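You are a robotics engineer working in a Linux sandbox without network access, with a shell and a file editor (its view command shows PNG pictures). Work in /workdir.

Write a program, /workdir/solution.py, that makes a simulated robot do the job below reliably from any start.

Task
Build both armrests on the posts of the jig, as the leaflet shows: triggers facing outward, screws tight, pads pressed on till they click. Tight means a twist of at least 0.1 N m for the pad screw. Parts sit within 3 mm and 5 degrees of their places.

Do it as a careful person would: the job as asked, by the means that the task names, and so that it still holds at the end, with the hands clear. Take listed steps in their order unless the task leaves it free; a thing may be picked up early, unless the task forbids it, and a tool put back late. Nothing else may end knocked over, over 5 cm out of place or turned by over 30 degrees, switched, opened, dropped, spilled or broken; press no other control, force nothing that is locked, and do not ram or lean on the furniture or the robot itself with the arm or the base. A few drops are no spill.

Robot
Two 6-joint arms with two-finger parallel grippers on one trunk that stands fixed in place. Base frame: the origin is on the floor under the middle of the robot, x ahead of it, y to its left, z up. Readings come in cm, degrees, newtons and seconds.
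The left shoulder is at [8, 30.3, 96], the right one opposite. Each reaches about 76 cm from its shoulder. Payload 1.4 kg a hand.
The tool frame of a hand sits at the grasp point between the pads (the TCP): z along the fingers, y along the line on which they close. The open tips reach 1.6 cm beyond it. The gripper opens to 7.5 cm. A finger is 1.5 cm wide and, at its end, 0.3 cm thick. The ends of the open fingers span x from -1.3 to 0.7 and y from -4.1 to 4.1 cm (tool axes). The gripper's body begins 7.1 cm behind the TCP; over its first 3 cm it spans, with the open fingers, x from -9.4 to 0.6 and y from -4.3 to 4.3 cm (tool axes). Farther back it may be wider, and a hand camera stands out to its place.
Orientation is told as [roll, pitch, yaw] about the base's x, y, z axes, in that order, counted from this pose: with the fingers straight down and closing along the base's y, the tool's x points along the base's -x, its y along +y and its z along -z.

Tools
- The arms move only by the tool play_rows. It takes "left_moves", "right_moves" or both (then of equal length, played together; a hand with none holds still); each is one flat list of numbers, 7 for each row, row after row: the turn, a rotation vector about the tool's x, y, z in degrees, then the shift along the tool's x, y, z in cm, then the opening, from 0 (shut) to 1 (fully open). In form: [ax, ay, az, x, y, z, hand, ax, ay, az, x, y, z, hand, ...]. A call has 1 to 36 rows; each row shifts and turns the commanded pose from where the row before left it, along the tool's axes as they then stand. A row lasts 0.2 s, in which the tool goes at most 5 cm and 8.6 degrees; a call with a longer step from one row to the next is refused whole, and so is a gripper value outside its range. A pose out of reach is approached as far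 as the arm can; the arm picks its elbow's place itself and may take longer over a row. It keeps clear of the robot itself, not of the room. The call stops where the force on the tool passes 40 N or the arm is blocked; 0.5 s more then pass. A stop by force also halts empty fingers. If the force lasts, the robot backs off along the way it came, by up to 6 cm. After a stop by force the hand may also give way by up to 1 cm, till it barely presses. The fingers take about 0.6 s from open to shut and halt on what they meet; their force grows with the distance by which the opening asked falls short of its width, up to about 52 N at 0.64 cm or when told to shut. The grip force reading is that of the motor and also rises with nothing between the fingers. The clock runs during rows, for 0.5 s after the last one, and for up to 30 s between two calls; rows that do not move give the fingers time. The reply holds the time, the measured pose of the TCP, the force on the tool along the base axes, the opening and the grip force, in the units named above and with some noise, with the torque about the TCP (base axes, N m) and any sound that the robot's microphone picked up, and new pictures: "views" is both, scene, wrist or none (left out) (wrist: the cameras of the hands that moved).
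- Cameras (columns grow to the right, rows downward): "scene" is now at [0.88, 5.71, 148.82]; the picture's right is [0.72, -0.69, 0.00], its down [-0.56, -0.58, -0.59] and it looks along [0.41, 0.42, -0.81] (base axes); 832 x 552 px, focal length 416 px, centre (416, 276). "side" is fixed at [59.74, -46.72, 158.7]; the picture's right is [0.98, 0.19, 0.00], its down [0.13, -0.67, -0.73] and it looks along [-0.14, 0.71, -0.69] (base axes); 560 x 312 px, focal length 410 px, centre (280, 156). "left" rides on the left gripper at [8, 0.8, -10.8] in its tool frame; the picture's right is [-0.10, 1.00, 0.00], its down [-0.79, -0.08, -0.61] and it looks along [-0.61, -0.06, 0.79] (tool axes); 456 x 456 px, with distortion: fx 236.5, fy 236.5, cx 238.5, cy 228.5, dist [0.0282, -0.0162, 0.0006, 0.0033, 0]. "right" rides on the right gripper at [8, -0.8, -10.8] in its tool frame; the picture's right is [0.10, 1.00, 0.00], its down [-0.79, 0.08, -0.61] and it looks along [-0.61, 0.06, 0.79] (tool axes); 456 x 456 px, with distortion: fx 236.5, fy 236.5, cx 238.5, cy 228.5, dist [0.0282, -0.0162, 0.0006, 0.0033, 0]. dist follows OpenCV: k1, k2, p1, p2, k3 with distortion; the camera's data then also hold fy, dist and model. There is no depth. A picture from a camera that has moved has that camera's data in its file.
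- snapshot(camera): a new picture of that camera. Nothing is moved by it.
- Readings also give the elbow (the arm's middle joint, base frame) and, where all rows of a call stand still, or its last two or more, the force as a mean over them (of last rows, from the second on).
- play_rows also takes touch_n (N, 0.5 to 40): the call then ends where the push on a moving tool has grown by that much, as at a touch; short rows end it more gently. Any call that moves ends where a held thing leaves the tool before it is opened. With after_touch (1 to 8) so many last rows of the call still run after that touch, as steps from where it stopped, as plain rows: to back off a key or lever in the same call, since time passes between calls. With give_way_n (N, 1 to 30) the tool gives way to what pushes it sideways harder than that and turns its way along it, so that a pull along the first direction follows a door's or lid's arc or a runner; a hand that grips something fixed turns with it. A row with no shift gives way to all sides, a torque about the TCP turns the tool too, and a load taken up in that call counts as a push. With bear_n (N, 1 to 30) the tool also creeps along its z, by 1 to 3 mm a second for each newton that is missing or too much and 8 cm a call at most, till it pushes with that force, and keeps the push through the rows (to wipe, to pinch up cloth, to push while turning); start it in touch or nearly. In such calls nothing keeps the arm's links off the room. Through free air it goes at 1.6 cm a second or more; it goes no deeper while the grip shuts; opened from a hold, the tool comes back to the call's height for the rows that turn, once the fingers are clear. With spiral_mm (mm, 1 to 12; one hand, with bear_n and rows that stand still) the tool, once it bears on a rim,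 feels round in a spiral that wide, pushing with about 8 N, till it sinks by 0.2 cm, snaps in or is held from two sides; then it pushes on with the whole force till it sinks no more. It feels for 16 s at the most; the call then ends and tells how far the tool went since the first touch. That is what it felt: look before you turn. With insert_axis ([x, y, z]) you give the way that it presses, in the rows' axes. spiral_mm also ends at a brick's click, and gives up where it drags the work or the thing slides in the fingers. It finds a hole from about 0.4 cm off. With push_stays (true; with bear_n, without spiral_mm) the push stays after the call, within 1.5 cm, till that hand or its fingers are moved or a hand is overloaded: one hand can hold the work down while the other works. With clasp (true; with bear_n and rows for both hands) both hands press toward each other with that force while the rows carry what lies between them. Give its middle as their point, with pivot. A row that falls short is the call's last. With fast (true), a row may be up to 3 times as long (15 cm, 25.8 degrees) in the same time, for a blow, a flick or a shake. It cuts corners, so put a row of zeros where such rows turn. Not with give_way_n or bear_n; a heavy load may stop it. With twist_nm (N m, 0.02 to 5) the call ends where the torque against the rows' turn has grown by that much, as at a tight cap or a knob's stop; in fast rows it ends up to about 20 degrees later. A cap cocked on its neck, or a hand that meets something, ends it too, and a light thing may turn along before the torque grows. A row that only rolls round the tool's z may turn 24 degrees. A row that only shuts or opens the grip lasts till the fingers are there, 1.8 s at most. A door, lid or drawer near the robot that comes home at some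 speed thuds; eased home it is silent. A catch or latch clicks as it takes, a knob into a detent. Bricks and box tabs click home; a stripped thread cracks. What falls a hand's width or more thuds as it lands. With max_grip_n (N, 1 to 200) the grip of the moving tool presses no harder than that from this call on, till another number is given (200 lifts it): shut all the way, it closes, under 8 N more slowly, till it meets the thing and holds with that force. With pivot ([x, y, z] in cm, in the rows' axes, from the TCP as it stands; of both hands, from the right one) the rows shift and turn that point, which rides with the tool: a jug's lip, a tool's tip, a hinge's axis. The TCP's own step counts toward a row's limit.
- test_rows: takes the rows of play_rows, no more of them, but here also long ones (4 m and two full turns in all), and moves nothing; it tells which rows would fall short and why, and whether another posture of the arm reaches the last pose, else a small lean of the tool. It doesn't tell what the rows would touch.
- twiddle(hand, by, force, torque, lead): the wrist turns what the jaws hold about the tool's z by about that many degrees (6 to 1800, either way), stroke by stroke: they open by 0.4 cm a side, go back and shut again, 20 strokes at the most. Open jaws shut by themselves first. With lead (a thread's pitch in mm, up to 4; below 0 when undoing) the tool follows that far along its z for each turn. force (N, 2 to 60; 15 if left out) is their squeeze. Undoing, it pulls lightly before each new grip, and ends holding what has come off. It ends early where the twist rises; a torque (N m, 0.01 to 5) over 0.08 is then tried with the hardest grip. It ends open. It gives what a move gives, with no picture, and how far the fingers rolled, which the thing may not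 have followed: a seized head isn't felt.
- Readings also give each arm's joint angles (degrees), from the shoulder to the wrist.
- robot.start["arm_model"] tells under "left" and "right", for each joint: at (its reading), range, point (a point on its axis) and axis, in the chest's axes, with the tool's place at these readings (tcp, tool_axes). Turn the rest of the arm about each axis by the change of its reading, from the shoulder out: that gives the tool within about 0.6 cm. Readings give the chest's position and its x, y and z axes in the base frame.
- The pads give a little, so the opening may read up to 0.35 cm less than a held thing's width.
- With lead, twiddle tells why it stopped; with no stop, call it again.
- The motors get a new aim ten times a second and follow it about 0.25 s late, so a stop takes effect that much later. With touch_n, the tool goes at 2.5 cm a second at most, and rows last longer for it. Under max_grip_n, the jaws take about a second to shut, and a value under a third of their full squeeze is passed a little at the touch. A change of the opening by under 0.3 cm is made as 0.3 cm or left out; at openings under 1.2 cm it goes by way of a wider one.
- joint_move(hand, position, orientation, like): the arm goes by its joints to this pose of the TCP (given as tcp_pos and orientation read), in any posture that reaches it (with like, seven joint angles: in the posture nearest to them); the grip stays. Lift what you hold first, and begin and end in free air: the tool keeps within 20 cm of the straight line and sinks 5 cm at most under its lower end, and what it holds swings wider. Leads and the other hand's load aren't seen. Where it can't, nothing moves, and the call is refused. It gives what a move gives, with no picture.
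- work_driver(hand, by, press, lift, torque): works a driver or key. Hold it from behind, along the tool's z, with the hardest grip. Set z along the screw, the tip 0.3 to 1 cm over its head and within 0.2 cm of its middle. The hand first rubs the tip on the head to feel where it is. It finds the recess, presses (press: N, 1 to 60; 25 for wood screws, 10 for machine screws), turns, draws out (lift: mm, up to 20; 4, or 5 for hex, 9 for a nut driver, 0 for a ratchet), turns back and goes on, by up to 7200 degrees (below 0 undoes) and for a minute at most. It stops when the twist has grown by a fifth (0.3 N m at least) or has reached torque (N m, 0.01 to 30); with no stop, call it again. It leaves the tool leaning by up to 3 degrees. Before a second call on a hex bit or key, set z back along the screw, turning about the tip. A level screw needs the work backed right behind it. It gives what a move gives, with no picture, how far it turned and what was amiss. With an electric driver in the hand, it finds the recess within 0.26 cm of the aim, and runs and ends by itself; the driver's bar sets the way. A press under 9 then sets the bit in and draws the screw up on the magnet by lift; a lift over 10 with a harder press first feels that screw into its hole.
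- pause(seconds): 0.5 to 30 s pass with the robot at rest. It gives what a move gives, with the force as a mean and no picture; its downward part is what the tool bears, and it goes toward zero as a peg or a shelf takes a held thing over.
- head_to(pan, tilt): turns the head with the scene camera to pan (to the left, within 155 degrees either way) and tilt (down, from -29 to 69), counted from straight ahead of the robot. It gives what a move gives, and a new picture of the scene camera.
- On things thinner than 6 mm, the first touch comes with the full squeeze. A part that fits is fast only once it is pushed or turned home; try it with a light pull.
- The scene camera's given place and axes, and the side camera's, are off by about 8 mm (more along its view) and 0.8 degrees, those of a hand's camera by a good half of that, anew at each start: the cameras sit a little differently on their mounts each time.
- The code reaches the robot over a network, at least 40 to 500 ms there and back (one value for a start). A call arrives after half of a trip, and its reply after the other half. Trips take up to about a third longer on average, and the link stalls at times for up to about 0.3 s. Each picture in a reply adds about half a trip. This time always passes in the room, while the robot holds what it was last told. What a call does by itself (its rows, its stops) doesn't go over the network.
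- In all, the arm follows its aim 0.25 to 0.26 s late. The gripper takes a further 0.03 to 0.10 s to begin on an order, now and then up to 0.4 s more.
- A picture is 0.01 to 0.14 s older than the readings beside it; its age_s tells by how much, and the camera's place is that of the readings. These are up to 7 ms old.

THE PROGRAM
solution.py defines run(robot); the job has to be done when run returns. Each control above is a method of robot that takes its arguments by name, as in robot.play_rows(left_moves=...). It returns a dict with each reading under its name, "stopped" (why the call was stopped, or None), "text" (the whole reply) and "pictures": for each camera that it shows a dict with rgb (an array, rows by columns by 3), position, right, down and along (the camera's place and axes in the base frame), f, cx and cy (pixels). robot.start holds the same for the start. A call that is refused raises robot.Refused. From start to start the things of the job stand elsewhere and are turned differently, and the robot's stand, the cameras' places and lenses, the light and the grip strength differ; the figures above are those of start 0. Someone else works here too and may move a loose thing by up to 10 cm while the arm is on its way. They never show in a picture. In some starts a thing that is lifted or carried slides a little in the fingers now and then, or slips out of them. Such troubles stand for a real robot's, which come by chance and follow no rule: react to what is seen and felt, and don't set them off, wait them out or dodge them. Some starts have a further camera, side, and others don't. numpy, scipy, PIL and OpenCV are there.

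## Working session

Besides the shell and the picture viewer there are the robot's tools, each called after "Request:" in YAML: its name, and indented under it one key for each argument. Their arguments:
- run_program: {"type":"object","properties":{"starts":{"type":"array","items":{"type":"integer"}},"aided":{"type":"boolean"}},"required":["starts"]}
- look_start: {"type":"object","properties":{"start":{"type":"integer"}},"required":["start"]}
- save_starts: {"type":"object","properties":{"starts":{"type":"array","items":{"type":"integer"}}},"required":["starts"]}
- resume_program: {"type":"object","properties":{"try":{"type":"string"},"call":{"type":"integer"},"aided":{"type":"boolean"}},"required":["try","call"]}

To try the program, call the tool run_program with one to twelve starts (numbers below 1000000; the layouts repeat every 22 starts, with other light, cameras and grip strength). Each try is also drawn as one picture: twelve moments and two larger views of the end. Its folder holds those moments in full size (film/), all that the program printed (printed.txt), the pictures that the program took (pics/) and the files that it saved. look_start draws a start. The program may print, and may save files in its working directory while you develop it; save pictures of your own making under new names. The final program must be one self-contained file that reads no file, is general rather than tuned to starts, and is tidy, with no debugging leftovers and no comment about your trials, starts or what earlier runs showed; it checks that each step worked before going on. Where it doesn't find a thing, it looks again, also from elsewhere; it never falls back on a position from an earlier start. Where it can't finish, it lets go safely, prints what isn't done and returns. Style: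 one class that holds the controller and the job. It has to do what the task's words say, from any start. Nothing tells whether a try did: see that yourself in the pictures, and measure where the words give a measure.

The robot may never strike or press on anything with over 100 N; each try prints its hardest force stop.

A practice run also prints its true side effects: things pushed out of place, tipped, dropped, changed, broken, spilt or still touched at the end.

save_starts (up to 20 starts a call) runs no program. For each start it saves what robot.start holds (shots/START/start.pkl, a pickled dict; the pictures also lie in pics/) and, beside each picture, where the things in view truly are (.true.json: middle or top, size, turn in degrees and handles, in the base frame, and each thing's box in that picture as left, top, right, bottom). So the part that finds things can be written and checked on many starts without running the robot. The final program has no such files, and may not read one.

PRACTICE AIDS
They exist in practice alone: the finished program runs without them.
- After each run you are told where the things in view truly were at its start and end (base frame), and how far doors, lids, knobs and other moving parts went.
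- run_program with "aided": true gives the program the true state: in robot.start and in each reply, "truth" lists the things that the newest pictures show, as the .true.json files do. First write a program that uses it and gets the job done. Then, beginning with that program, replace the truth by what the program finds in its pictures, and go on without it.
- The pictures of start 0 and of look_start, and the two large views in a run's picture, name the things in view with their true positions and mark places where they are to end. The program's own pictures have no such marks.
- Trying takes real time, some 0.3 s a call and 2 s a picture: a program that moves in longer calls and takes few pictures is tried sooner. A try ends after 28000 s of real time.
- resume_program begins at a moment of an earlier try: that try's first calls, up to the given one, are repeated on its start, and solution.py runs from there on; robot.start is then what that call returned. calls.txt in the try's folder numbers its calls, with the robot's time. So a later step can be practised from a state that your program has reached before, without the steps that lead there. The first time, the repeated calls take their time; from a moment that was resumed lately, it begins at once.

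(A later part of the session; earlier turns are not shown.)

```bash
cd /workdir && md5sum solution.py final_v16.py final.py && ls && cat dev.json resume.json && diff -r src src_v16 | head -150
```

```text
f6dd852f1832246dc8a7ea3236967913  solution.py
f6dd852f1832246dc8a7ea3236967913  final_v16.py
f6dd852f1832246dc8a7ea3236967913  final.py
__pycache__
ba1.pkl
ba1.py
ba2.py
blk.py
blk2.py
body_fit.py
cal.pkl
cal2.pkl
cands.pkl
cfg.py
column_err.npy
cs.py
dev.json
dev.py
devb.py
dirs
dv.py
e1.py
e2.py
e3.py
e4.py
e5.py
e_a.py
e_b.py
e_c.py
e_d.py
ed.py
err1.py
err2.py
exp_body.py
fallback_v11.py
fg1.py
fg2.py
final.py
final_v16.py
full.py
full_rake.py
full_v1.py
hk.py
hk2.py
hk3.py
hv.sh
hy.py
insp
jigs.pkl
jigviews.pkl
kin.py
knock.py
lay.py
light.py
lin.pkl
lint.py
lp.py
mk.py
mo.py
notes.txt
nt.sh
off.py
off2.py
ov.py
p1.py
p2.py
p_a.py
pad_err.npy
pics
plate_err.npy
rel.json
rel_code.py
rel_exp.py
replay.py
resume.json
rr.sh
runs
scan.py
scr_err.py
shape.py
shape2.py
sheet.py
shots
sim.py
sim_a.txt
sim_b.txt
slips.py
sm.py
sm.sh
solution.py
sp.py
spring_err.npy
src
src_drag
src_v1
src_v10
src_v11
src_v12
src_v13
src_v14
src_v15
src_v16
src_v2
src_v3
src_v4
src_v5
src_v6
src_v7
src_v8
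src_v9
start0
stub.py
stub_dev.py
sw.py
t1.py
t10.py
t100.py
t101.py
t102.py
t103.py
t104.py
t105.py
t106.py
t107.py
t108.py
t109.py
t11.py
t110.py
t111.py
t112.py
t12.py
t13.py
t14.py
t15.py
t16.py
t17.py
t18.py
t19.py
t2.py
t20.py
t21.py
t22.py
t23.py
t24.py
t25.py
t26.py
t27.py
t28.py
t29.py
t3.py
t30.py
t31.py
t32.py
t33.py
t34.py
t35.py
t36.py
t37.py
t38.py
t39.py
t4.py
t40.py
t41.py
t42.py
t43.py
t44.py
t45.py
t46.py
t47.py
t48.py
t49.py
t5.py
t50.py
t51.py
t52.py
t53.py
t54.py
t55.py
t56.py
t57.py
t58.py
t59.py
t6.py
t60.py
t61.py
t62.py
t63.py
t7.py
t70.py
t71.py
t72.py
t73.py
t74.py
t75.py
t76.py
t77.py
t8.py
t80.py
t81.py
t82.py
t83.py
t84.py
t85.py
t86.py
t87.py
t88.py
t89.py
t9.py
t90.py
t91.py
t92.py
t93.py
t94.py
t95.py
t96.py
t97.py
t98.py
t99.py
t_63.py
t_65.py
t_bl.py
t_cut.py
t_cut2.py
t_f.py
t_f2.py
t_g.py
t_g2.py
t_g3.py
t_h.py
t_h2.py
t_h3.py
t_in.py
t_in2.py
t_in3.py
t_in4.py
t_l.py
t_lf.py
t_m.py
t_n2.py
t_nudge.py
t_pb.py
t_q.py
t_r.py
t_r2.py
t_rel.py
t_rel2.py
t_s.py
t_sl.py
t_st.py
t_top.py
t_top2.py
t_top3.py
t_top4.py
t_top5.py
t_top6.py
t_top7.py
t_top8.py
t_tum.py
t_tw.py
t_v.py
t_vio.py
t_w.py
tab.py
tr.py
trigger_err.npy
trk0.py
tw.py
v
vis0.py
x1.py
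x10.py
x11.py
x12.py
x13.py
x14.py
x15.py
x16.json
x16.py
x17.py
x18.py
x2.py
x20.py
x3.py
x4.py
x5.py
x6.py
x7.py
x8.py
x9.py
{"real":6000,"troubles":8,"exp":0}
"/workdir/runs/092_start129/state_0677.pkl"
diff -r src/c_motion.py src_v16/c_motion.py
8c8
<         self.driver, self.unsure, self.leaning, self.counted, self.setbacks = None, None, None, False, 0
---
>         self.driver, self.unsure, self.counted, self.setbacks = None, None, False, 0
diff -r src/e_plan.py src_v16/e_plan.py
29,36c29,30
<         openings, fitting = np.array([grasp.opening for grasp in grasps]), abs(tools[:, 2, 1]) < 0.2
<         if astray(thing):
<             # Both fingers have to go inside the plate, or they would take its flange as well.
<             plate = min((other for other in self.things if other.kind == 'plate'), key=lambda other: norm(top_of(other) - top_of(thing)))
<             inside = inv(plate.pose) @ tools
<             fitting &= abs(apply(inside, FINGERTIPS)[:, 0]) + abs(inside[:, 0, 1]) * openings / 2 < 1.8
<         own = np.where(fitting, [grasp.cost for grasp in grasps], np.inf)
<         return np.array([own + self.grasp_costs(arm, thing, tools, openings, 3.5) for arm in self.arms.values()])
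---
>         level = np.where(abs(tools[:, 2, 1]) < 0.2, [grasp.cost for grasp in grasps], np.inf)
>         return np.array([level + self.grasp_costs(arm, thing, tools, [grasp.opening for grasp in grasps], 3.5) for arm in self.arms.values()])
diff -r src/f_job.py src_v16/f_job.py
437c437
<         """Look down into a plate. A screw that stands in its hole counts as mounted; one that leans or has toppled goes back to the table."""
---
>         """Look down into a plate. A screw that stands in its hole counts as mounted, and one that has toppled is taken back to the table."""
458,460c458,459
<         toppled, gone = strength > 0.033, np.mean([empty for _, _, empty in findings]) > 0.5
<         if toppled or screw is self.leaning and not gone:
<             stray = body('screw', pose if toppled else place @ shift(z=seat.part.stand))
---
>         if strength > 0.033:
>             stray = body('screw', pose)
469c468
<         elif gone:
---
>         elif np.mean([empty for _, _, empty in findings]) > 0.5:
588,593c587
<         self.balk(seat, 'the bit does not find the screw')
< 
<     def balk(self, seat, reason):
<         """Leave off driving a screw. If the bit has never got hold of it, it does not stand straight and is to be put in anew."""
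<         self.leaning = None if seat.name in seat.post.driven else seat.post.parts[seat.name]
<         raise Trouble(reason)
---
>         raise Trouble('the bit does not find the screw')
608,609c602
<             strayed = norm(self.miss(arm, seat)[:2]) > 0.8 or heights[-1] < -1.8
<             if self.heard('click') or strayed or len(heights) > 8 and heights[-9] - heights[-1] < 0.04:
---
>             if self.heard('click') or norm(self.miss(arm, seat)[:2]) > 0.8 or len(heights) > 8 and heights[-9] - heights[-1] < 0.04:
622c615
<         seated = norm(miss[:2]) < 0.45 and miss[2] > -0.8
---
>         seated = norm(miss[:2]) < 0.45
629,630d621
<                 if not seated and len(heights) < 3:
<                     self.balk(seat, 'the bit slides off the screw')
```

```bash
cd /workdir && ls runs | tail -20 && wc -l solution.py
```

```text
092_start134
092_start135
092_start136
092_start137
092_start138
093_start129
094_start129
095_start129
096_start200
096_start201
096_start202
096_start203
096_start204
096_start205
096_start206
096_start207
096_start208
096_start209
096_start210
096_start211
2771 solution.py
```

View /workdir/runs/096_start205/film.png

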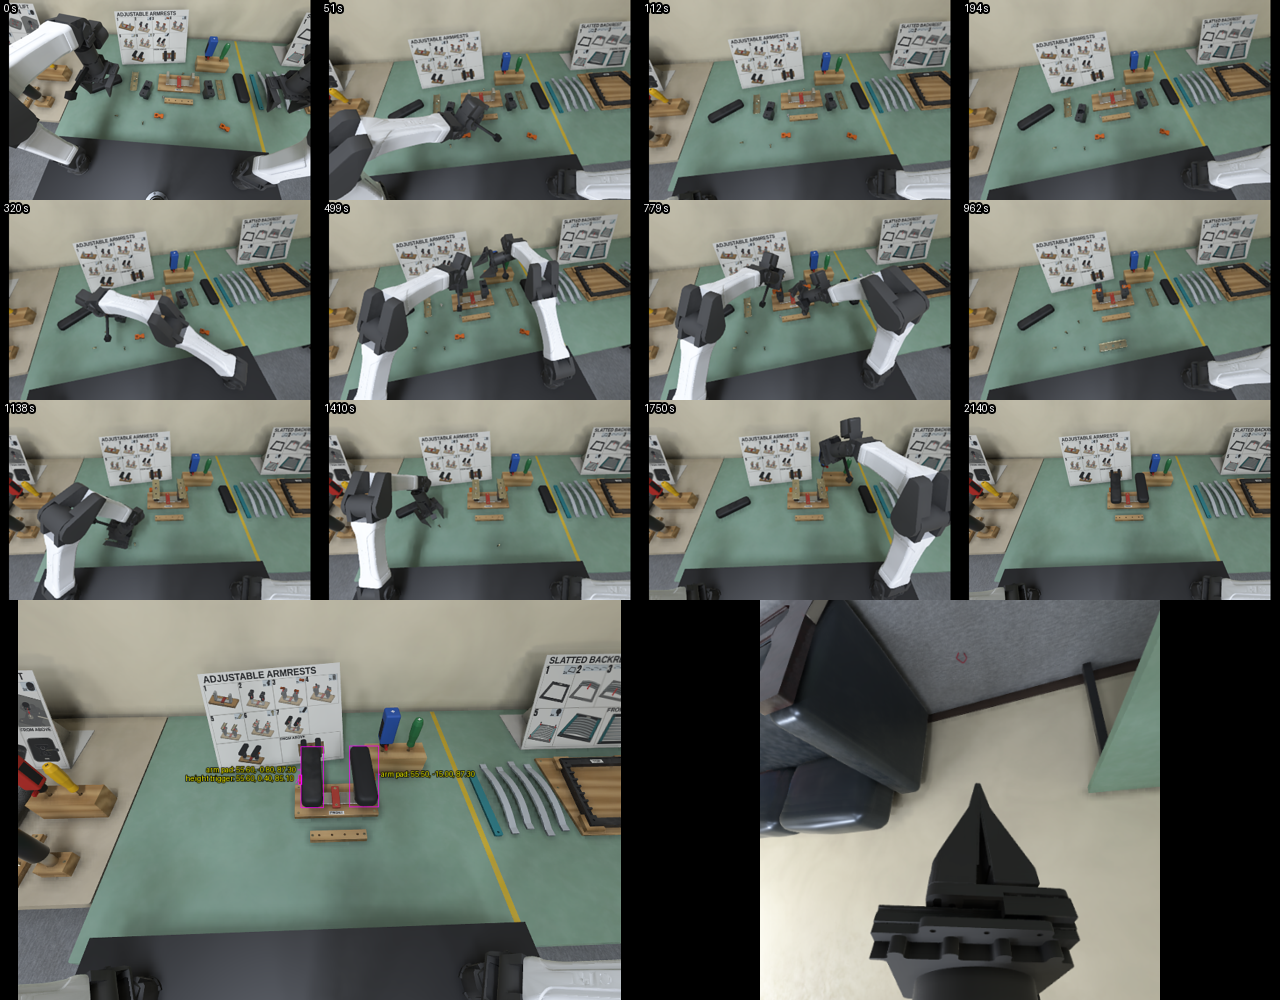

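```bash
cd /workdir && ls runs/096_start205 runs/096_start205/film | head -60; cat runs/096_start205/printed.txt | tail -30
```

```text
runs/096_start205:
calls.txt
film
film.png
pics
printed.txt
solution.py

runs/096_start205/film:
00_0s.png
01_51s.png
02_112s.png
03_194s.png
04_320s.png
05_499s.png
06_779s.png
07_962s.png
08_1138s.png
09_1410s.png
10_1750s.png
11_2140s.png
Both armrests are built.
```

```bash
cd /workdir && python3 -c "
from PIL import Image, ImageDraw
import glob
for k,group in enumerate([[200,201,203,204],[206,207,208,209],[210,211,202,205]]):
    sheet=Image.new('RGB',(1280,840))
    for i,s in enumerate(group):
        im=Image.open(f'runs/096_start{s}/film.png').crop((0,590,640,1000))
        d=ImageDraw.Draw(im); d.text((25,15),str(s),fill=(255,0,0))
        sheet.paste(im,((i%2)*640,(i//2)*420))
    sheet.save(f'v/end{k}.png')
"; for s in 200 201 202 203 204 205 206 207 208 209 210 211; do echo == $s; cat runs/096_start$s/printed.txt | tail -8; done
```

```text
== 200
Both armrests are built.
== 201
Setback while trying to mount a plate: the plate is not in the fingers
Both armrests are built.
== 202
Setback while trying to tighten the screws: a screw does not come tight
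Setback while trying to tighten the screws: a screw does not come tight
Setback while trying to tighten the screws: a screw does not come tight
Setback while trying to mount a screw: the left arm was stopped: stopped in row 8 (left hand): the force on the tool passed its limit at 40 N (the readings are from after the stop); the commanded pose is now the measured one
Setback while trying to mount a screw: the right arm was stopped: stopped in row 9 (right hand): the arm was blocked (hand on something outside); the commanded pose is now the measured one
Not done: mount a screw; tighten the screws; mount a pad.
== 203
Both armrests are built.
== 204
Setback while trying to mount a column: the screw is not in the fingers
Setback while trying to mount a column: the screw is not in the fingers
Setback while trying to mount a column: the screw is not in the fingers
Setback while trying to mount a column: the screw is not in the fingers
Setback while trying to mount a column: the screw is not in the fingers
Both armrests are built.
== 205
Both armrests are built.
== 206
Both armrests are built.
== 207
Both armrests are built.
== 208
Setback while trying to mount a trigger: the trigger is no longer where it was
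Setback while trying to mount a screw: the screw is not in the fingers
Setback while trying to mount a screw: the screw is not in the fingers
Both armrests are built.
== 209
Setback while trying to mount a plate: the plate is not in the fingers
Both armrests are built.
== 210
Setback while trying to mount a trigger: the trigger is not in the fingers
Setback while trying to mount a pad: the pad is not in the fingers
Both armrests are built.
== 211
Both armrests are built.
```

View /workdir/v/end0.png

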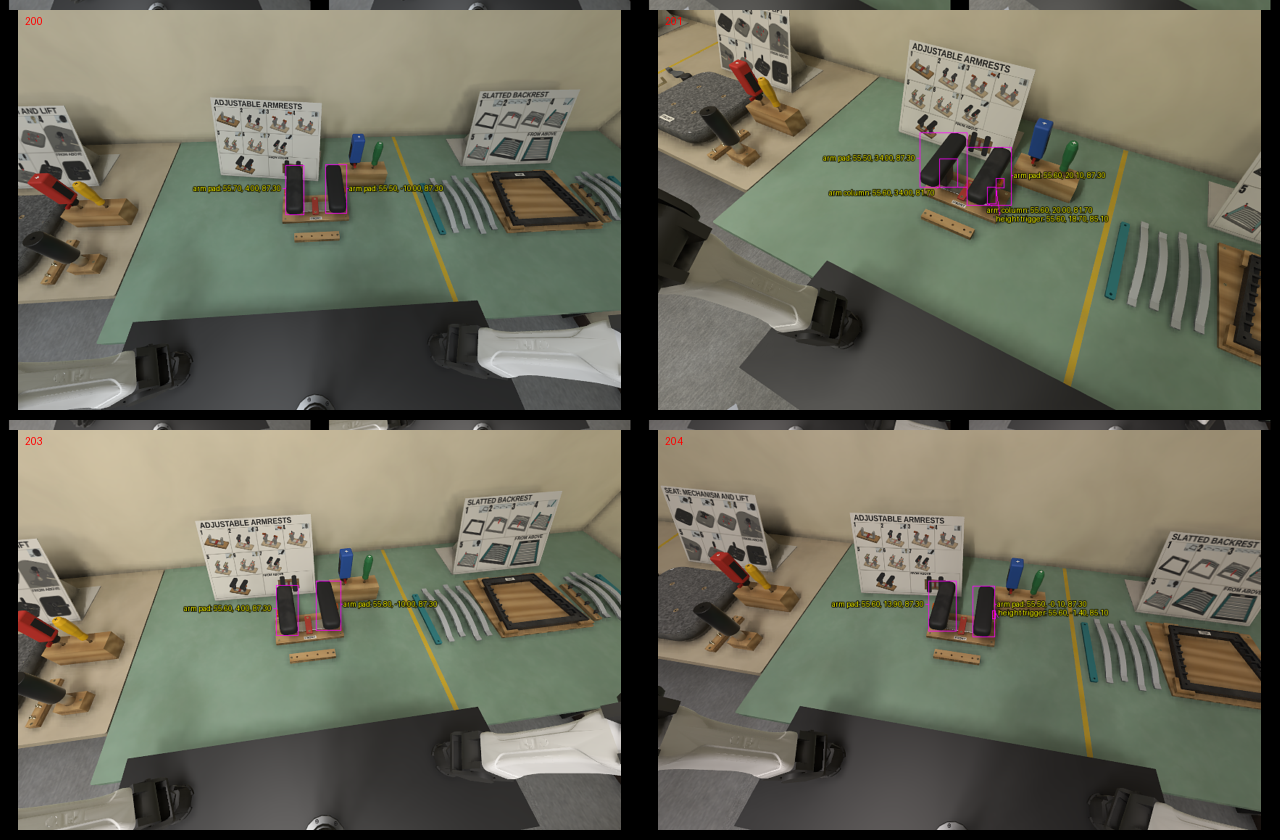

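View /workdir/v/end1.png

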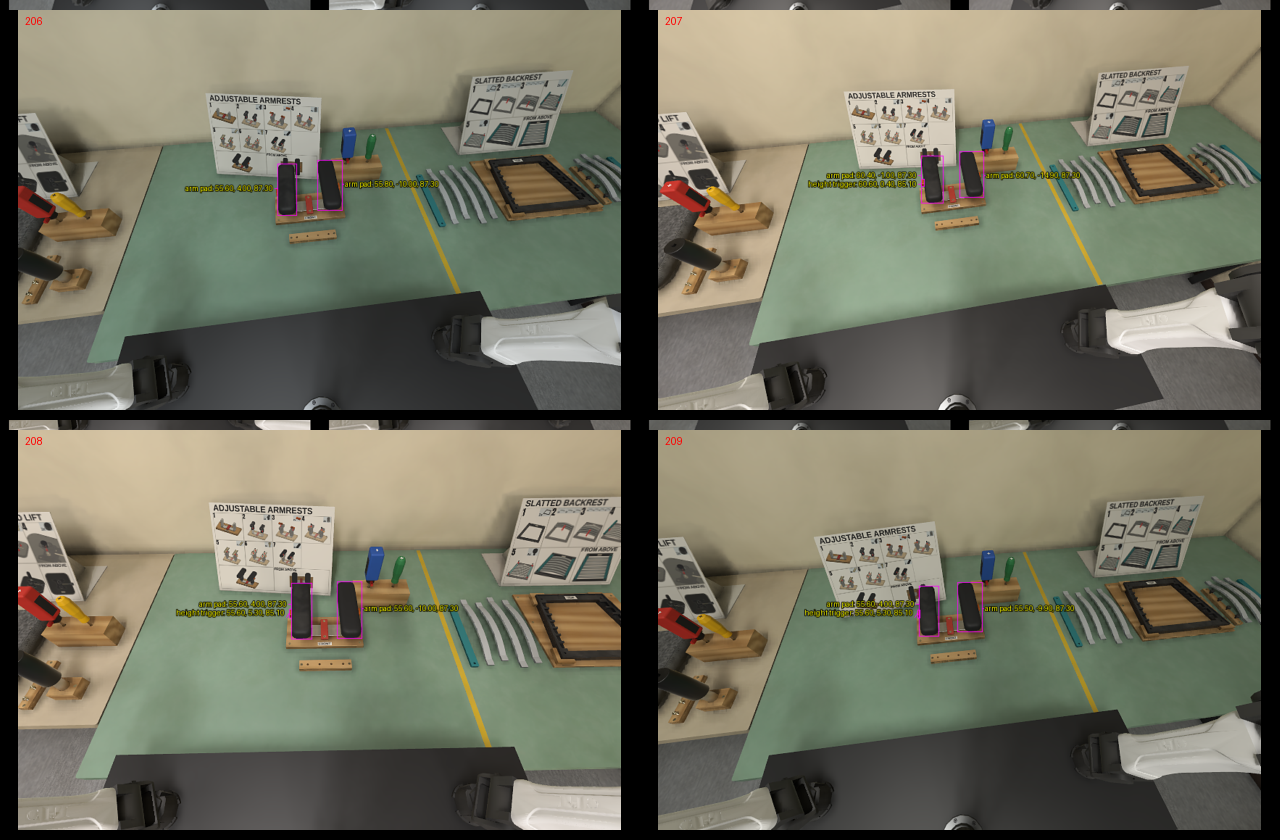

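View /workdir/v/end2.png

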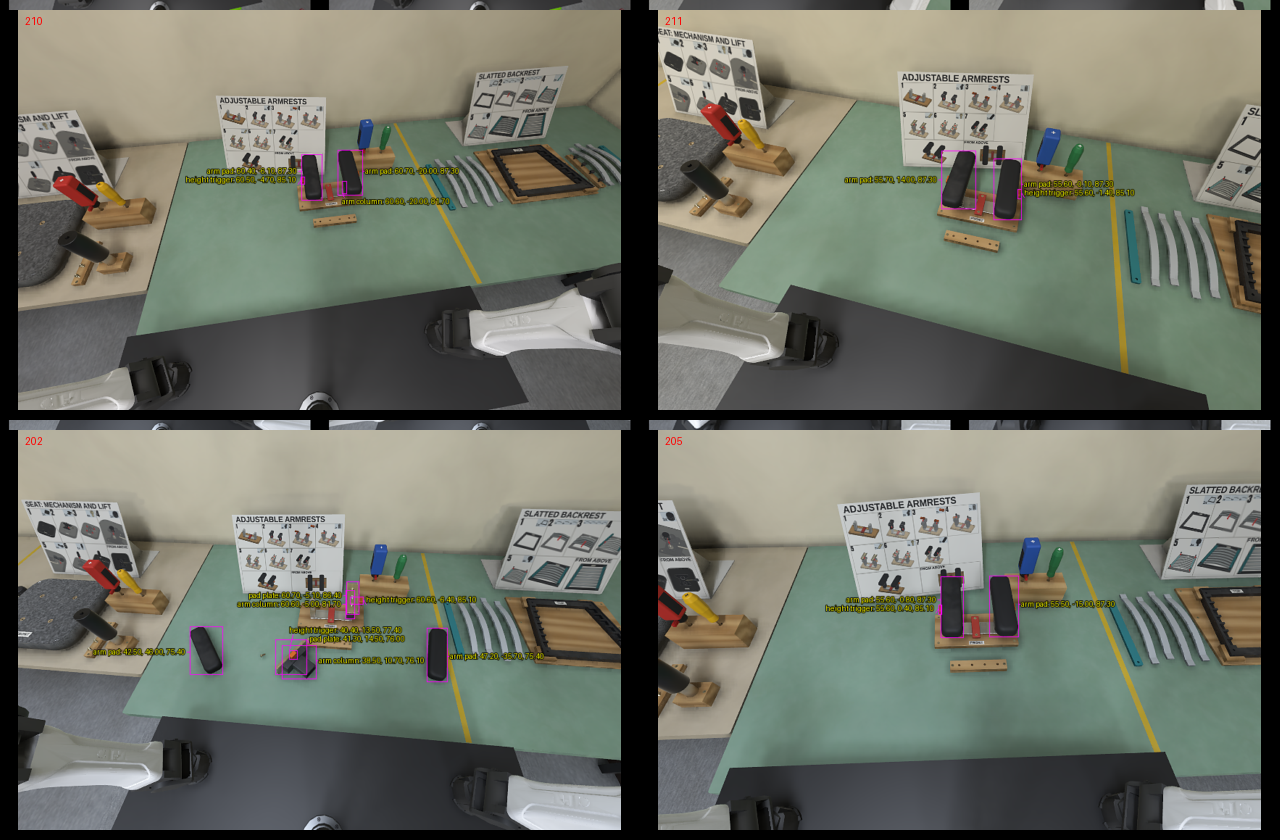

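```bash
cd /workdir && python3 mk.py && python3 lint.py; sed -n 1,330p src/f_job.py
```

```text
2787 lines
attrs never read ['boxes']
longest 151

    # ------------------------------------------------------------ handling parts

    def find(self, kind):
        """A loose part of this kind, and the close view in which it has just been seen."""
        for _ in range(6):
            if not any(thing.sure for thing in self.loose(kind)):
                self.survey()
                self.locate(kind, 1)
            known = [thing for thing in self.loose(kind) if thing.sure]
            if not known:
                break
            view, thing = self.look_at(min(known, key=lambda thing: thing.tries))
            if thing:
                return view, thing
        raise Trouble('no %s was found' % kind)

    def spot(self, view, thing):
        """Find a part anew in the view of the hand that is about to take it."""
        kind, others = thing.kind, [other for other in self.things if other is not thing]
        options, least = [], (0.5 if kind in SHINY else 0.65) - 0.15 * has_fallen(thing)
        offsets = NEARBY
        if kind in SHINY:
            offsets = [(0, 0)] + [(pose - thing.pose)[:2, 3] for _, pose in detect(view, kind, others, thing.pose[:3, 3], 1.5, 1, RESTS[kind])]
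        for offset in offsets:
            part = resting(kind, shift(*offset) @ thing.pose, 0.5, 3)
            view.hand.step = np.zeros(6)
            seen, share = fit([(view, part)], others + [part], (4, 3, 2, 2), 5)[0]
            options.append((share if seen > 5 else least - 0.01 * norm(offset), world(part), view.hand.step))
            if share > 0.8 and kind not in SHINY:
                break
        share, pose, view.hand.step = max(options, key=first)
        self.note('pre-grasp', np.array([o[0] for o in options]), pose[:3,3]-thing.pose[:3,3], view.hand.step, pictures=[(view, [body(kind, pose)])])
        if share < least:
            self.forget(thing)
            raise Trouble('the %s is no longer where it was' % kind)
        orient(view, thing, pose, others)
        self.note('votes', float(thing.votes))
        if thing.pose[:3, 0] @ pose[:3, 0] < 0:
            raise Trouble('the %s lies the other way round' % kind)

    def pick(self, arm, thing, grasp):
        kind = thing.kind
        self.park(self.other(arm))
        above = inverse(arm, shift(z=3.5) @ thing.pose @ grasp.approach)
        arm.opening = next((opening for opening in (7.5, 6, 4.5, 3) if opening > grasp.opening
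                            and self.clearance(arm, above, opening) > 1), grasp.opening)
        view = self.go_and_look(arm, above)
        if astray(thing):
            self.align(view)
        else:
            self.spot(view, thing)
        self.trust(arm, view.hand)
        goal = thing.pose @ grasp.approach
        wider = [grasp.opening + extra for extra in ((0.8,) if kind in SHINY else (2.8, 1.6, 0.8))]
        room = partial(self.clearance, arm, inverse(arm, goal), ignore=[thing], table=False, partner=False, sweep=3.5)
        self.jaws(arm, next((opening for opening in np.minimum(wider, FULL_OPENING) if room(opening) > 0.8), grasp.opening))
        self.line(arm, shift(z=0.6) @ goal)
        self.settle(arm, goal, FINGERTIPS, -0.12, 0.12, 0.08)
        miss = to_step(inv(self.tool(arm)) @ goal)
        self.jaws(arm, 0, grasp.squeeze or PARTS[kind].squeeze)
        arm.held, arm.grip, arm.grip_width = thing, from_step(miss * [1, 0, 1, 0, 1, 0]) @ inv(grasp.pose), grasp.width
        arm.first_grip, thing.seat = arm.grip, None
        self.note('gripped', miss, arm.width, self.reply[arm.name + '_grasp_force'])
        self.line(arm, shift(z=3.5) @ goal, learn=0)
        if grasp.twists:
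            arm.grip_width = max(arm.width, 0.7 if kind == 'screw' else grasp.width - 0.25)
        self.check_grip(arm)

    def check_grip(self, arm):
        if arm.width < 0.25:
            self.lose(arm)
        if abs(arm.width - arm.grip_width + 0.1) > 0.4:
            raise Trouble('the %s is not in the fingers as it should be' % arm.held.kind)

    def release(self, arm, way):
        """Open the fingers a little and draw the hand back."""
        room, arm.held = 0.5 if arm.held.kind == 'screw' else 0.9, None
        self.jaws(arm, arm.width + room)
        self.line(arm, shift(*way) @ self.tool(arm), learn=0, shake=room > 0.5, hold=2)

    def put_down(self, arm, pose):
        goal = pose @ inv(arm.grip)
        goal = shift(z=max(0, TABLE + 0.06 - apply(goal, FINGER[:, :3])[:, 2].min())) @ goal
        self.travel(arm, shift(z=3) @ goal)
        self.line(arm, shift(z=0.4) @ goal)
        self.settle(arm, goal, FINGERTIPS, 0.1, 0.5, 0.2, 3)
        height = apply(self.tool(arm), FINGERTIPS)[2] - apply(goal, FINGERTIPS)[2]
        self.probe(arm, FINGERTIPS, height + 0.1, height - 0.2)
        arm.held.pose, arm.held.distance = pose, np.inf
        overhung = arm.held.kind == 'column' and pose[2, 2] > 0.7 and goal[2, 3] < TABLE + 6
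        self.release(arm, -4.5 * unit(goal[:3, 2] * [1, 1, 0]) + [0, 0, 0.5] if overhung else [0, 0, 3.5])

    def rake(self, thing):
        """Push a part into the open with shut fingers."""
        arm, tool, way, outcome = self.choose_stroke(thing, self.poke, 75, 1)
        self.note('RAKE', thing.kind, arm.name, apply(tool, FINGER_ENDS), way, inverse(arm, tool), outcome[:2, 3], yaw_of(outcome))
        self.park(self.other(arm))
        self.jaws(arm, 0, 20)
        self.travel(arm, shift(z=3) @ tool)
        self.line(arm, shift(z=0.6) @ tool)
        self.settle(arm, tool, FINGER_ENDS, -0.1, 0.1, 0.12, 5)
        self.sweep(arm, tool, FINGER_ENDS, way)
        thing.pose, thing.distance = outcome, np.inf
        self.look_at(thing)

    def drag(self, thing):
        """Draw a long part that lies beyond the fingers' reach nearer, with the driver's bit for a hook."""
        _, start, way, outcome = self.choose_stroke(thing, self.hook, 84, 1.8)
        self.note('DRAG', thing.kind, thing.pose[:2, 3], yaw_of(thing.pose), start[:3, 3], way, outcome[:2, 3], yaw_of(outcome))
        arm = self.draw_driver([[start], [shift(*way) @ start]])
        tool = start @ inv(arm.grip)
        self.travel(arm, shift(z=3.5) @ tool)
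        self.line(arm, shift(z=0.6) @ tool)
        self.settle(arm, tool, self.tip(arm), -0.2, 0.4, 0.3, 4, 3)
        self.sweep(arm, tool, self.tip(arm), way)
        thing.pose, thing.distance = outcome, np.inf
        self.stow_driver(arm)
        self.look_at(thing)

    def set_aside(self, arm):
        """Put what the hand holds back on the table: level if it can be, or else with the hand turned as it was at the pick."""
        stages, spheres = self.staging_poses(arm.held), box_beads(BOXES[arm.held.kind])
        slid = to_step(arm.grip @ inv(arm.first_grip)) * [1, 0, 1, 0, 1, 0]
        arm.grip = from_step(slid * (arm.held.kind not in SHINY)) @ arm.first_grip
        if not np.isfinite(self.put_costs(arm, arm.held, stages, [grasp(inv(arm.grip), arm.width)], 3.2).min()):
            now, then = (place_beads(stages[0] @ inv(arm.first_grip) @ grip, spheres)[:, 2].min() for grip in (arm.grip, arm.first_grip))
            stages, arm.grip = shift(z=max(then - now, 0)) @ stages, arm.first_grip
        self.put_down(arm, stages[self.best_pose(arm, shift(z=0.3) @ stages, 3.2)])

    def tip_out(self, arm, end, away):
        """Tilt the held plate over a free spot, clear of a place, so that what lies in it slides off one end."""
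        stages = self.staging_poses(arm.held)
        stages = stages[norm(stages[:, :2, 3] - away[:2]) > 10]
        options, boxes = [], self.obstacles([arm.held])
        for side, low in itertools.product((1, -1), repeat=2):
            corner = shift(2 * side, 7 * low)
            tilts = np.array([shift(z=0.7) @ shift(x=2 * side) @ rot(X, -low * angle) @ rot(Y, side * min(angle, 18)) @ inv(corner)
                              for angle in range(0, 61, 10)])
            poses = stages[:, None] @ tilts
            costs = self.put_costs(arm, arm.held, poses.reshape(-1, 4, 4), [grasp(inv(arm.grip), arm.width)], 1).reshape(len(stages), -1)
            room = box_gap(np.c_[apply(stages, [0, 3 * low, 0.5]), np.zeros(len(stages))][:, None], *boxes)
            for path, cost in zip(poses, costs.max(1) + (low != end) + 0.2 * np.maximum(9 - room, 0) + self.random.uniform(0, 0.6, len(stages))):
                options.append((cost, path @ inv(arm.grip)))
        for cost, path in sorted(options, key=first)[:40]:
            if np.isfinite(cost) and self.clearance(arm, inverse(arm, path), partner=False).min() > 0.4:
                self.travel(arm, shift(z=2.5) @ path[0])
                self.drive(arm, inverse(arm, path).repeat(2, 0), learn=0)
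                self.play(arm, [arm.aim + (-1) ** k * np.array([0, 0, 0, 1.5, 1.5, 4]) for k in range(8)] + [arm.aim], hold=3)
                self.note('tipped', cost, arm.held.pose[:3, 3])
                self.line(arm, shift(z=1) @ path[-1], learn=0)
                return
        raise Trouble('there is no room to tip the plate out')

    def post_observer(self, arm, seat):
        """Bring the other hand's camera to where it best adds to what this hand's camera tells of the held part."""
        observer, part, marks = self.other(arm), arm.held, np.array(PARTS[arm.held.kind].marks)
        observer.opening = FULL_OPENING
        hands, parts = self.robot_bodies()
        parts = [piece for piece in parts if hands[arm.name] in lineage(piece)]

        def telling(viewer, q):
            camera = body('block', forward(viewer, q) @ viewer.mount)
            blockers = [piece for piece in parts if piece.kind != 'camera' or viewer is observer]
            return information(Record(**{**vars(viewer.lens), 'camera': camera, 'robot_parts': blockers}), part, self.things)

        def doubt(q):
            covariance = np.linalg.inv(own + telling(observer, q))
            levers = np.vstack([np.c_[np.eye(3), np.radians(np.cross(np.eye(3), mark)).T] for mark in marks])
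            return np.diag(levers @ covariance @ levers.T) @ np.tile([1, 1, 0.3], len(marks))

        own = telling(arm, self.joints(arm)) + np.diag(np.array([0.3, 0.3, 0.3, 4, 4, 4]) ** -2.0)
        for near, far in ((13, 22), (20, 34)):
            options, rays = self.viewpoints(observer, apply(world(part), marks.mean(0)), near, far, clear=False)
            steep = unit(rays)[:, 2]
            good = (steep > 0.2) & (norm(options - self.joints(observer)) > 25)
            for height in (seat.part.stand, seat.part.entry + 3.5):
                good &= self.apart(observer, options, inverse(arm, self.over(arm, seat, height))) > 1.5
            merits = [doubt(q) * (1 + 6 * max(seat.part.steep - rise, 0)) for q, rise in zip(options[good][:70], steep[good])]
            for goal in options[good][np.argsort(merits)[:25 * (len(merits) > 3)].astype(int)]:
                if self.route(observer, goal, 0):
                    self.travel(observer, goal)
                    return

    def measure(self, arm):
        """Find from both hands' cameras how the held part sits in the fingers, and where the hands are against the jig."""
        views = self.views(arm, self.other(arm))
        hand, shiny = views[0].hand, arm.held.kind in SHINY
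        grip, doubt, pivot = arm.grip, GRIP_DOUBT, shift(*FINGERTIPS)
        if shiny:
            # Coils and threads are hard to make out, so each look starts afresh from how they were at the pick.
            grip = arm.first_grip
            doubt, pivot = AXIAL_GRIP_DOUBT, pivot @ rot(Y, np.degrees(np.arctan2(grip[0, 2], grip[2, 2])))
        fixed = [thing for thing in self.things if not thing.loose and thing.kind in ('jig', 'column', 'trigger', 'plate', 'holder')]
        fingers = [part for part in views[1].robot_parts if part.kind == 'finger' and part.parent is hand]

        def sight(swing, slide, wide):
            guess = pivot @ rot(Y, swing) @ inv(pivot) @ grip @ shift(z=-slide)
            held = loosened(arm.held.kind, guess, np.multiply(doubt, [wide, 1, wide, 1, wide, 1]), pivot, hand)
            bodies = [thing if thing is self.jig else loosened(thing.kind, thing.usual, SEAT_DOUBT, thing.usual @ shift(*PARTS[thing.kind].middle))
                      for thing in fixed]
            others = bodies + [held] + [thing for thing in self.things if thing not in fixed + [arm.held]]
            for view in views:
                view.hand.step = np.zeros(6)
            fit([(views[1], item) for item in bodies], others, (4, 3), 4)
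            carried = [(view, held) for view in views] + [(views[1], finger) for finger in fingers]
            search(carried + [(views[0], item) for item in bodies], others, [hand, held.parent], reach=16 if wide == 1 else 28)
            results = fit(carried + [(view, item) for view in views for item in bodies], others, (3, 3, 2, 2))
            self.note('measured', results[:4], held.parent.step, hand.step, views[1].hand.step, np.array([overall(results[4 + k::len(bodies)]) for k in range(len(bodies))]),
                      pictures=[(view, bodies + [held] + fingers) for view in views])
            return overall(results[:2]), world(held), list(map(world, bodies)), [view.hand.step for view in views]

        outcomes = [sight(0, 0, 1)]
        for swing, slide in SLIPS:
            if not shiny and max(outcomes, key=first)[0] < 0.7:
                outcomes.append(sight(swing, slide, 3))
        share, pose, poses, steps = max(outcomes, key=first)
        if not shiny and share < 0.58:
            raise Trouble('the %s cannot be made out in the fingers' % arm.held.kind)
        for thing, found in zip(fixed, poses):
            thing.pose = found
        for view, step in zip(views, steps):
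            view.hand.step = step
            self.trust(view.arm, view.hand)
        arm.grip, arm.held.pose = inv(world(hand)) @ pose, pose
        if arm.held.kind == 'screw':
            self.follow_plate(views, arm.held.seat.post.parts['plate'])

    def follow_plate(self, views, plate):
        """How much of a mounted plate's outline is seen. If that is little, the plate is sought anew: a screw may have pushed it round."""
        def sight(spread):
            part = loosened('plate', plate.usual, spread * np.array([0.2, 0.1, 0.02, 0.1, 0.1, 2.5]) + 0.001)
            sightings, others = [(view, part) for view in views], [part] + [thing for thing in self.things if thing is not plate]
            search(sightings, others, [part.parent], 2, 24)
            return overall(fit(sightings, others, (3, 2, 2))), world(part)

        for view in views:
            accept(view.hand)
            view.hand.sigma = None
        before = sight(0)[0]
        share, pose = max(map(sight, (0.5, 1, 1.5)), key=first) if before < 0.72 else (0, None)
        self.note('FOLLOW', before, share, share and to_step(inv(plate.usual) @ pose))
        if share < max(before + 0.15, 0.7):
            return before
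        plate.pose = pose
        if norm(apply(pose - plate.usual, PARTS['plate'].marks)).min() < 0.35:
            plate.usual = pose
        return share

    def miss(self, arm, seat):
        """Where the leading point of the held part is, counted from its place."""
        mark = PARTS[arm.held.kind].marks[0]
        return apply(inv(seat.host.pose) @ self.tool(arm) @ arm.grip, mark) - apply(seat.offset, mark)

    def over(self, arm, seat, height, aside=(0, 0)):
        """The tool pose that holds the part over its seat."""
        return seat.host.pose @ shift(*aside, height) @ seat.offset @ inv(arm.grip)

    def tip(self, arm):
        return apply(arm.grip, PARTS[arm.held.kind].marks[0])

    def hover(self, arm, seat, height, aside=(0, 0), highest=0.7, lowest=0.12, looks=4):
        """Bring the held part, by eye, to where a dip of the shoulder lands it at this height over its seat."""
        part = seat.part
        for _ in range(looks):
            self.settle(arm, self.over(arm, seat, height, aside), self.tip(arm), lowest, highest, part.aim, 4, part.turn)
            self.measure(arm)
            self.note('hover', self.miss(arm, seat), to_step(inv(seat.host.pose @ seat.offset) @ arm.held.pose)[3:])
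            if self.settle(arm, self.over(arm, seat, height, aside), self.tip(arm), lowest - 0.07, highest + 0.2, 1.25 * part.aim, 0, 1.5 * part.turn):
                return

    def approach(self, arm, seat):
        """Carry the held part to just over its seat, with the other hand's camera looking on."""
        self.travel(arm, self.over(arm, seat, seat.part.entry + 1.5))
        arm.held.seat = seat
        self.check_grip(arm)
        self.post_observer(arm, seat)
        self.measure(arm)
        self.line(arm, self.over(arm, seat, seat.part.entry + 0.7))

    def feel_about(self, arm, seat):
        """Places round a seat's middle to try in turn; every few tries the onlooking camera moves to a new spot."""
        for count, aside in enumerate(SEARCH):
            if count % 3 == 2:
                self.post_observer(arm, seat)
                self.measure(arm)
            yield aside

    def upper_hole(self, seat):
        """How far the plate's hole lies beside a screw's seat in the column."""
        spots = apply(inv(seat.host.pose) @ seat.post.parts['plate'].pose, PARTS['plate'].marks)
        return min(spots[:, :2] - seat.offset[:2, 3], key=norm)

    def between_holes(self, seat):
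        """The spot beside a screw's seat at which its tip best passes the plate's hole and meets the column's."""
        upper = self.upper_hole(seat)
        return upper * max(0.6, 1 - 0.13 / (norm(upper) + 0.01))

    def enter(self, arm, seat, release=None):
        """Feel the held part into the mouth of its seat, and on to the height at which it is to be let go, if one is given."""
        part, screw = seat.part, arm.held.kind == 'screw'
        self.approach(arm, seat)
        for aside in self.feel_about(arm, seat):
            # As the wrist yields, a screw's tip skids the way that the fingers point.
            aim = aside + self.between_holes(seat) - 0.11 * (inv(seat.host.pose) @ self.tool(arm))[:2, 2] if screw else aside
            self.hover(arm, seat, part.mouth, aim, 0.7 + part.entry - part.mouth, 0.12 + part.entry - part.mouth)
            height = self.miss(arm, seat)[2]
            self.probe(arm, self.tip(arm), height - part.mouth + 0.33, height - part.entry - 0.1)
            self.note('probed', self.miss(arm, seat), np.array(aim, float))
            if self.sink(arm, seat, release):
                return
            for radius in part.rubs:
                self.measure(arm)
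                centre = aside + self.upper_hole(seat) if screw and self.miss(arm, seat)[2] > part.entry - 0.12 else aside
                self.scrub(arm, self.tip(arm), apply(self.over(arm, seat, 0, centre), self.tip(arm)), radius)
                self.note('rubbed', np.array(centre, float), self.miss(arm, seat))
                if self.sink(arm, seat, release):
                    return
            self.hoist(arm, self.tip(arm), part.entry + 0.45 - self.miss(arm, seat)[2])
        raise Trouble('the %s does not go in' % arm.held.kind)

    def sink(self, arm, seat, release):
        """Whether the held part is in the mouth of its seat and goes on to the height of its release."""
        height = self.miss(arm, seat)[2]
        if height > seat.part.mouth - 0.16:
            return False
        if release and height > release + 0.1:
            self.probe(arm, self.tip(arm), height - release, 0)
        return not release or self.miss(arm, seat)[2] < min(release + 0.25, seat.part.mouth - 0.22)
```

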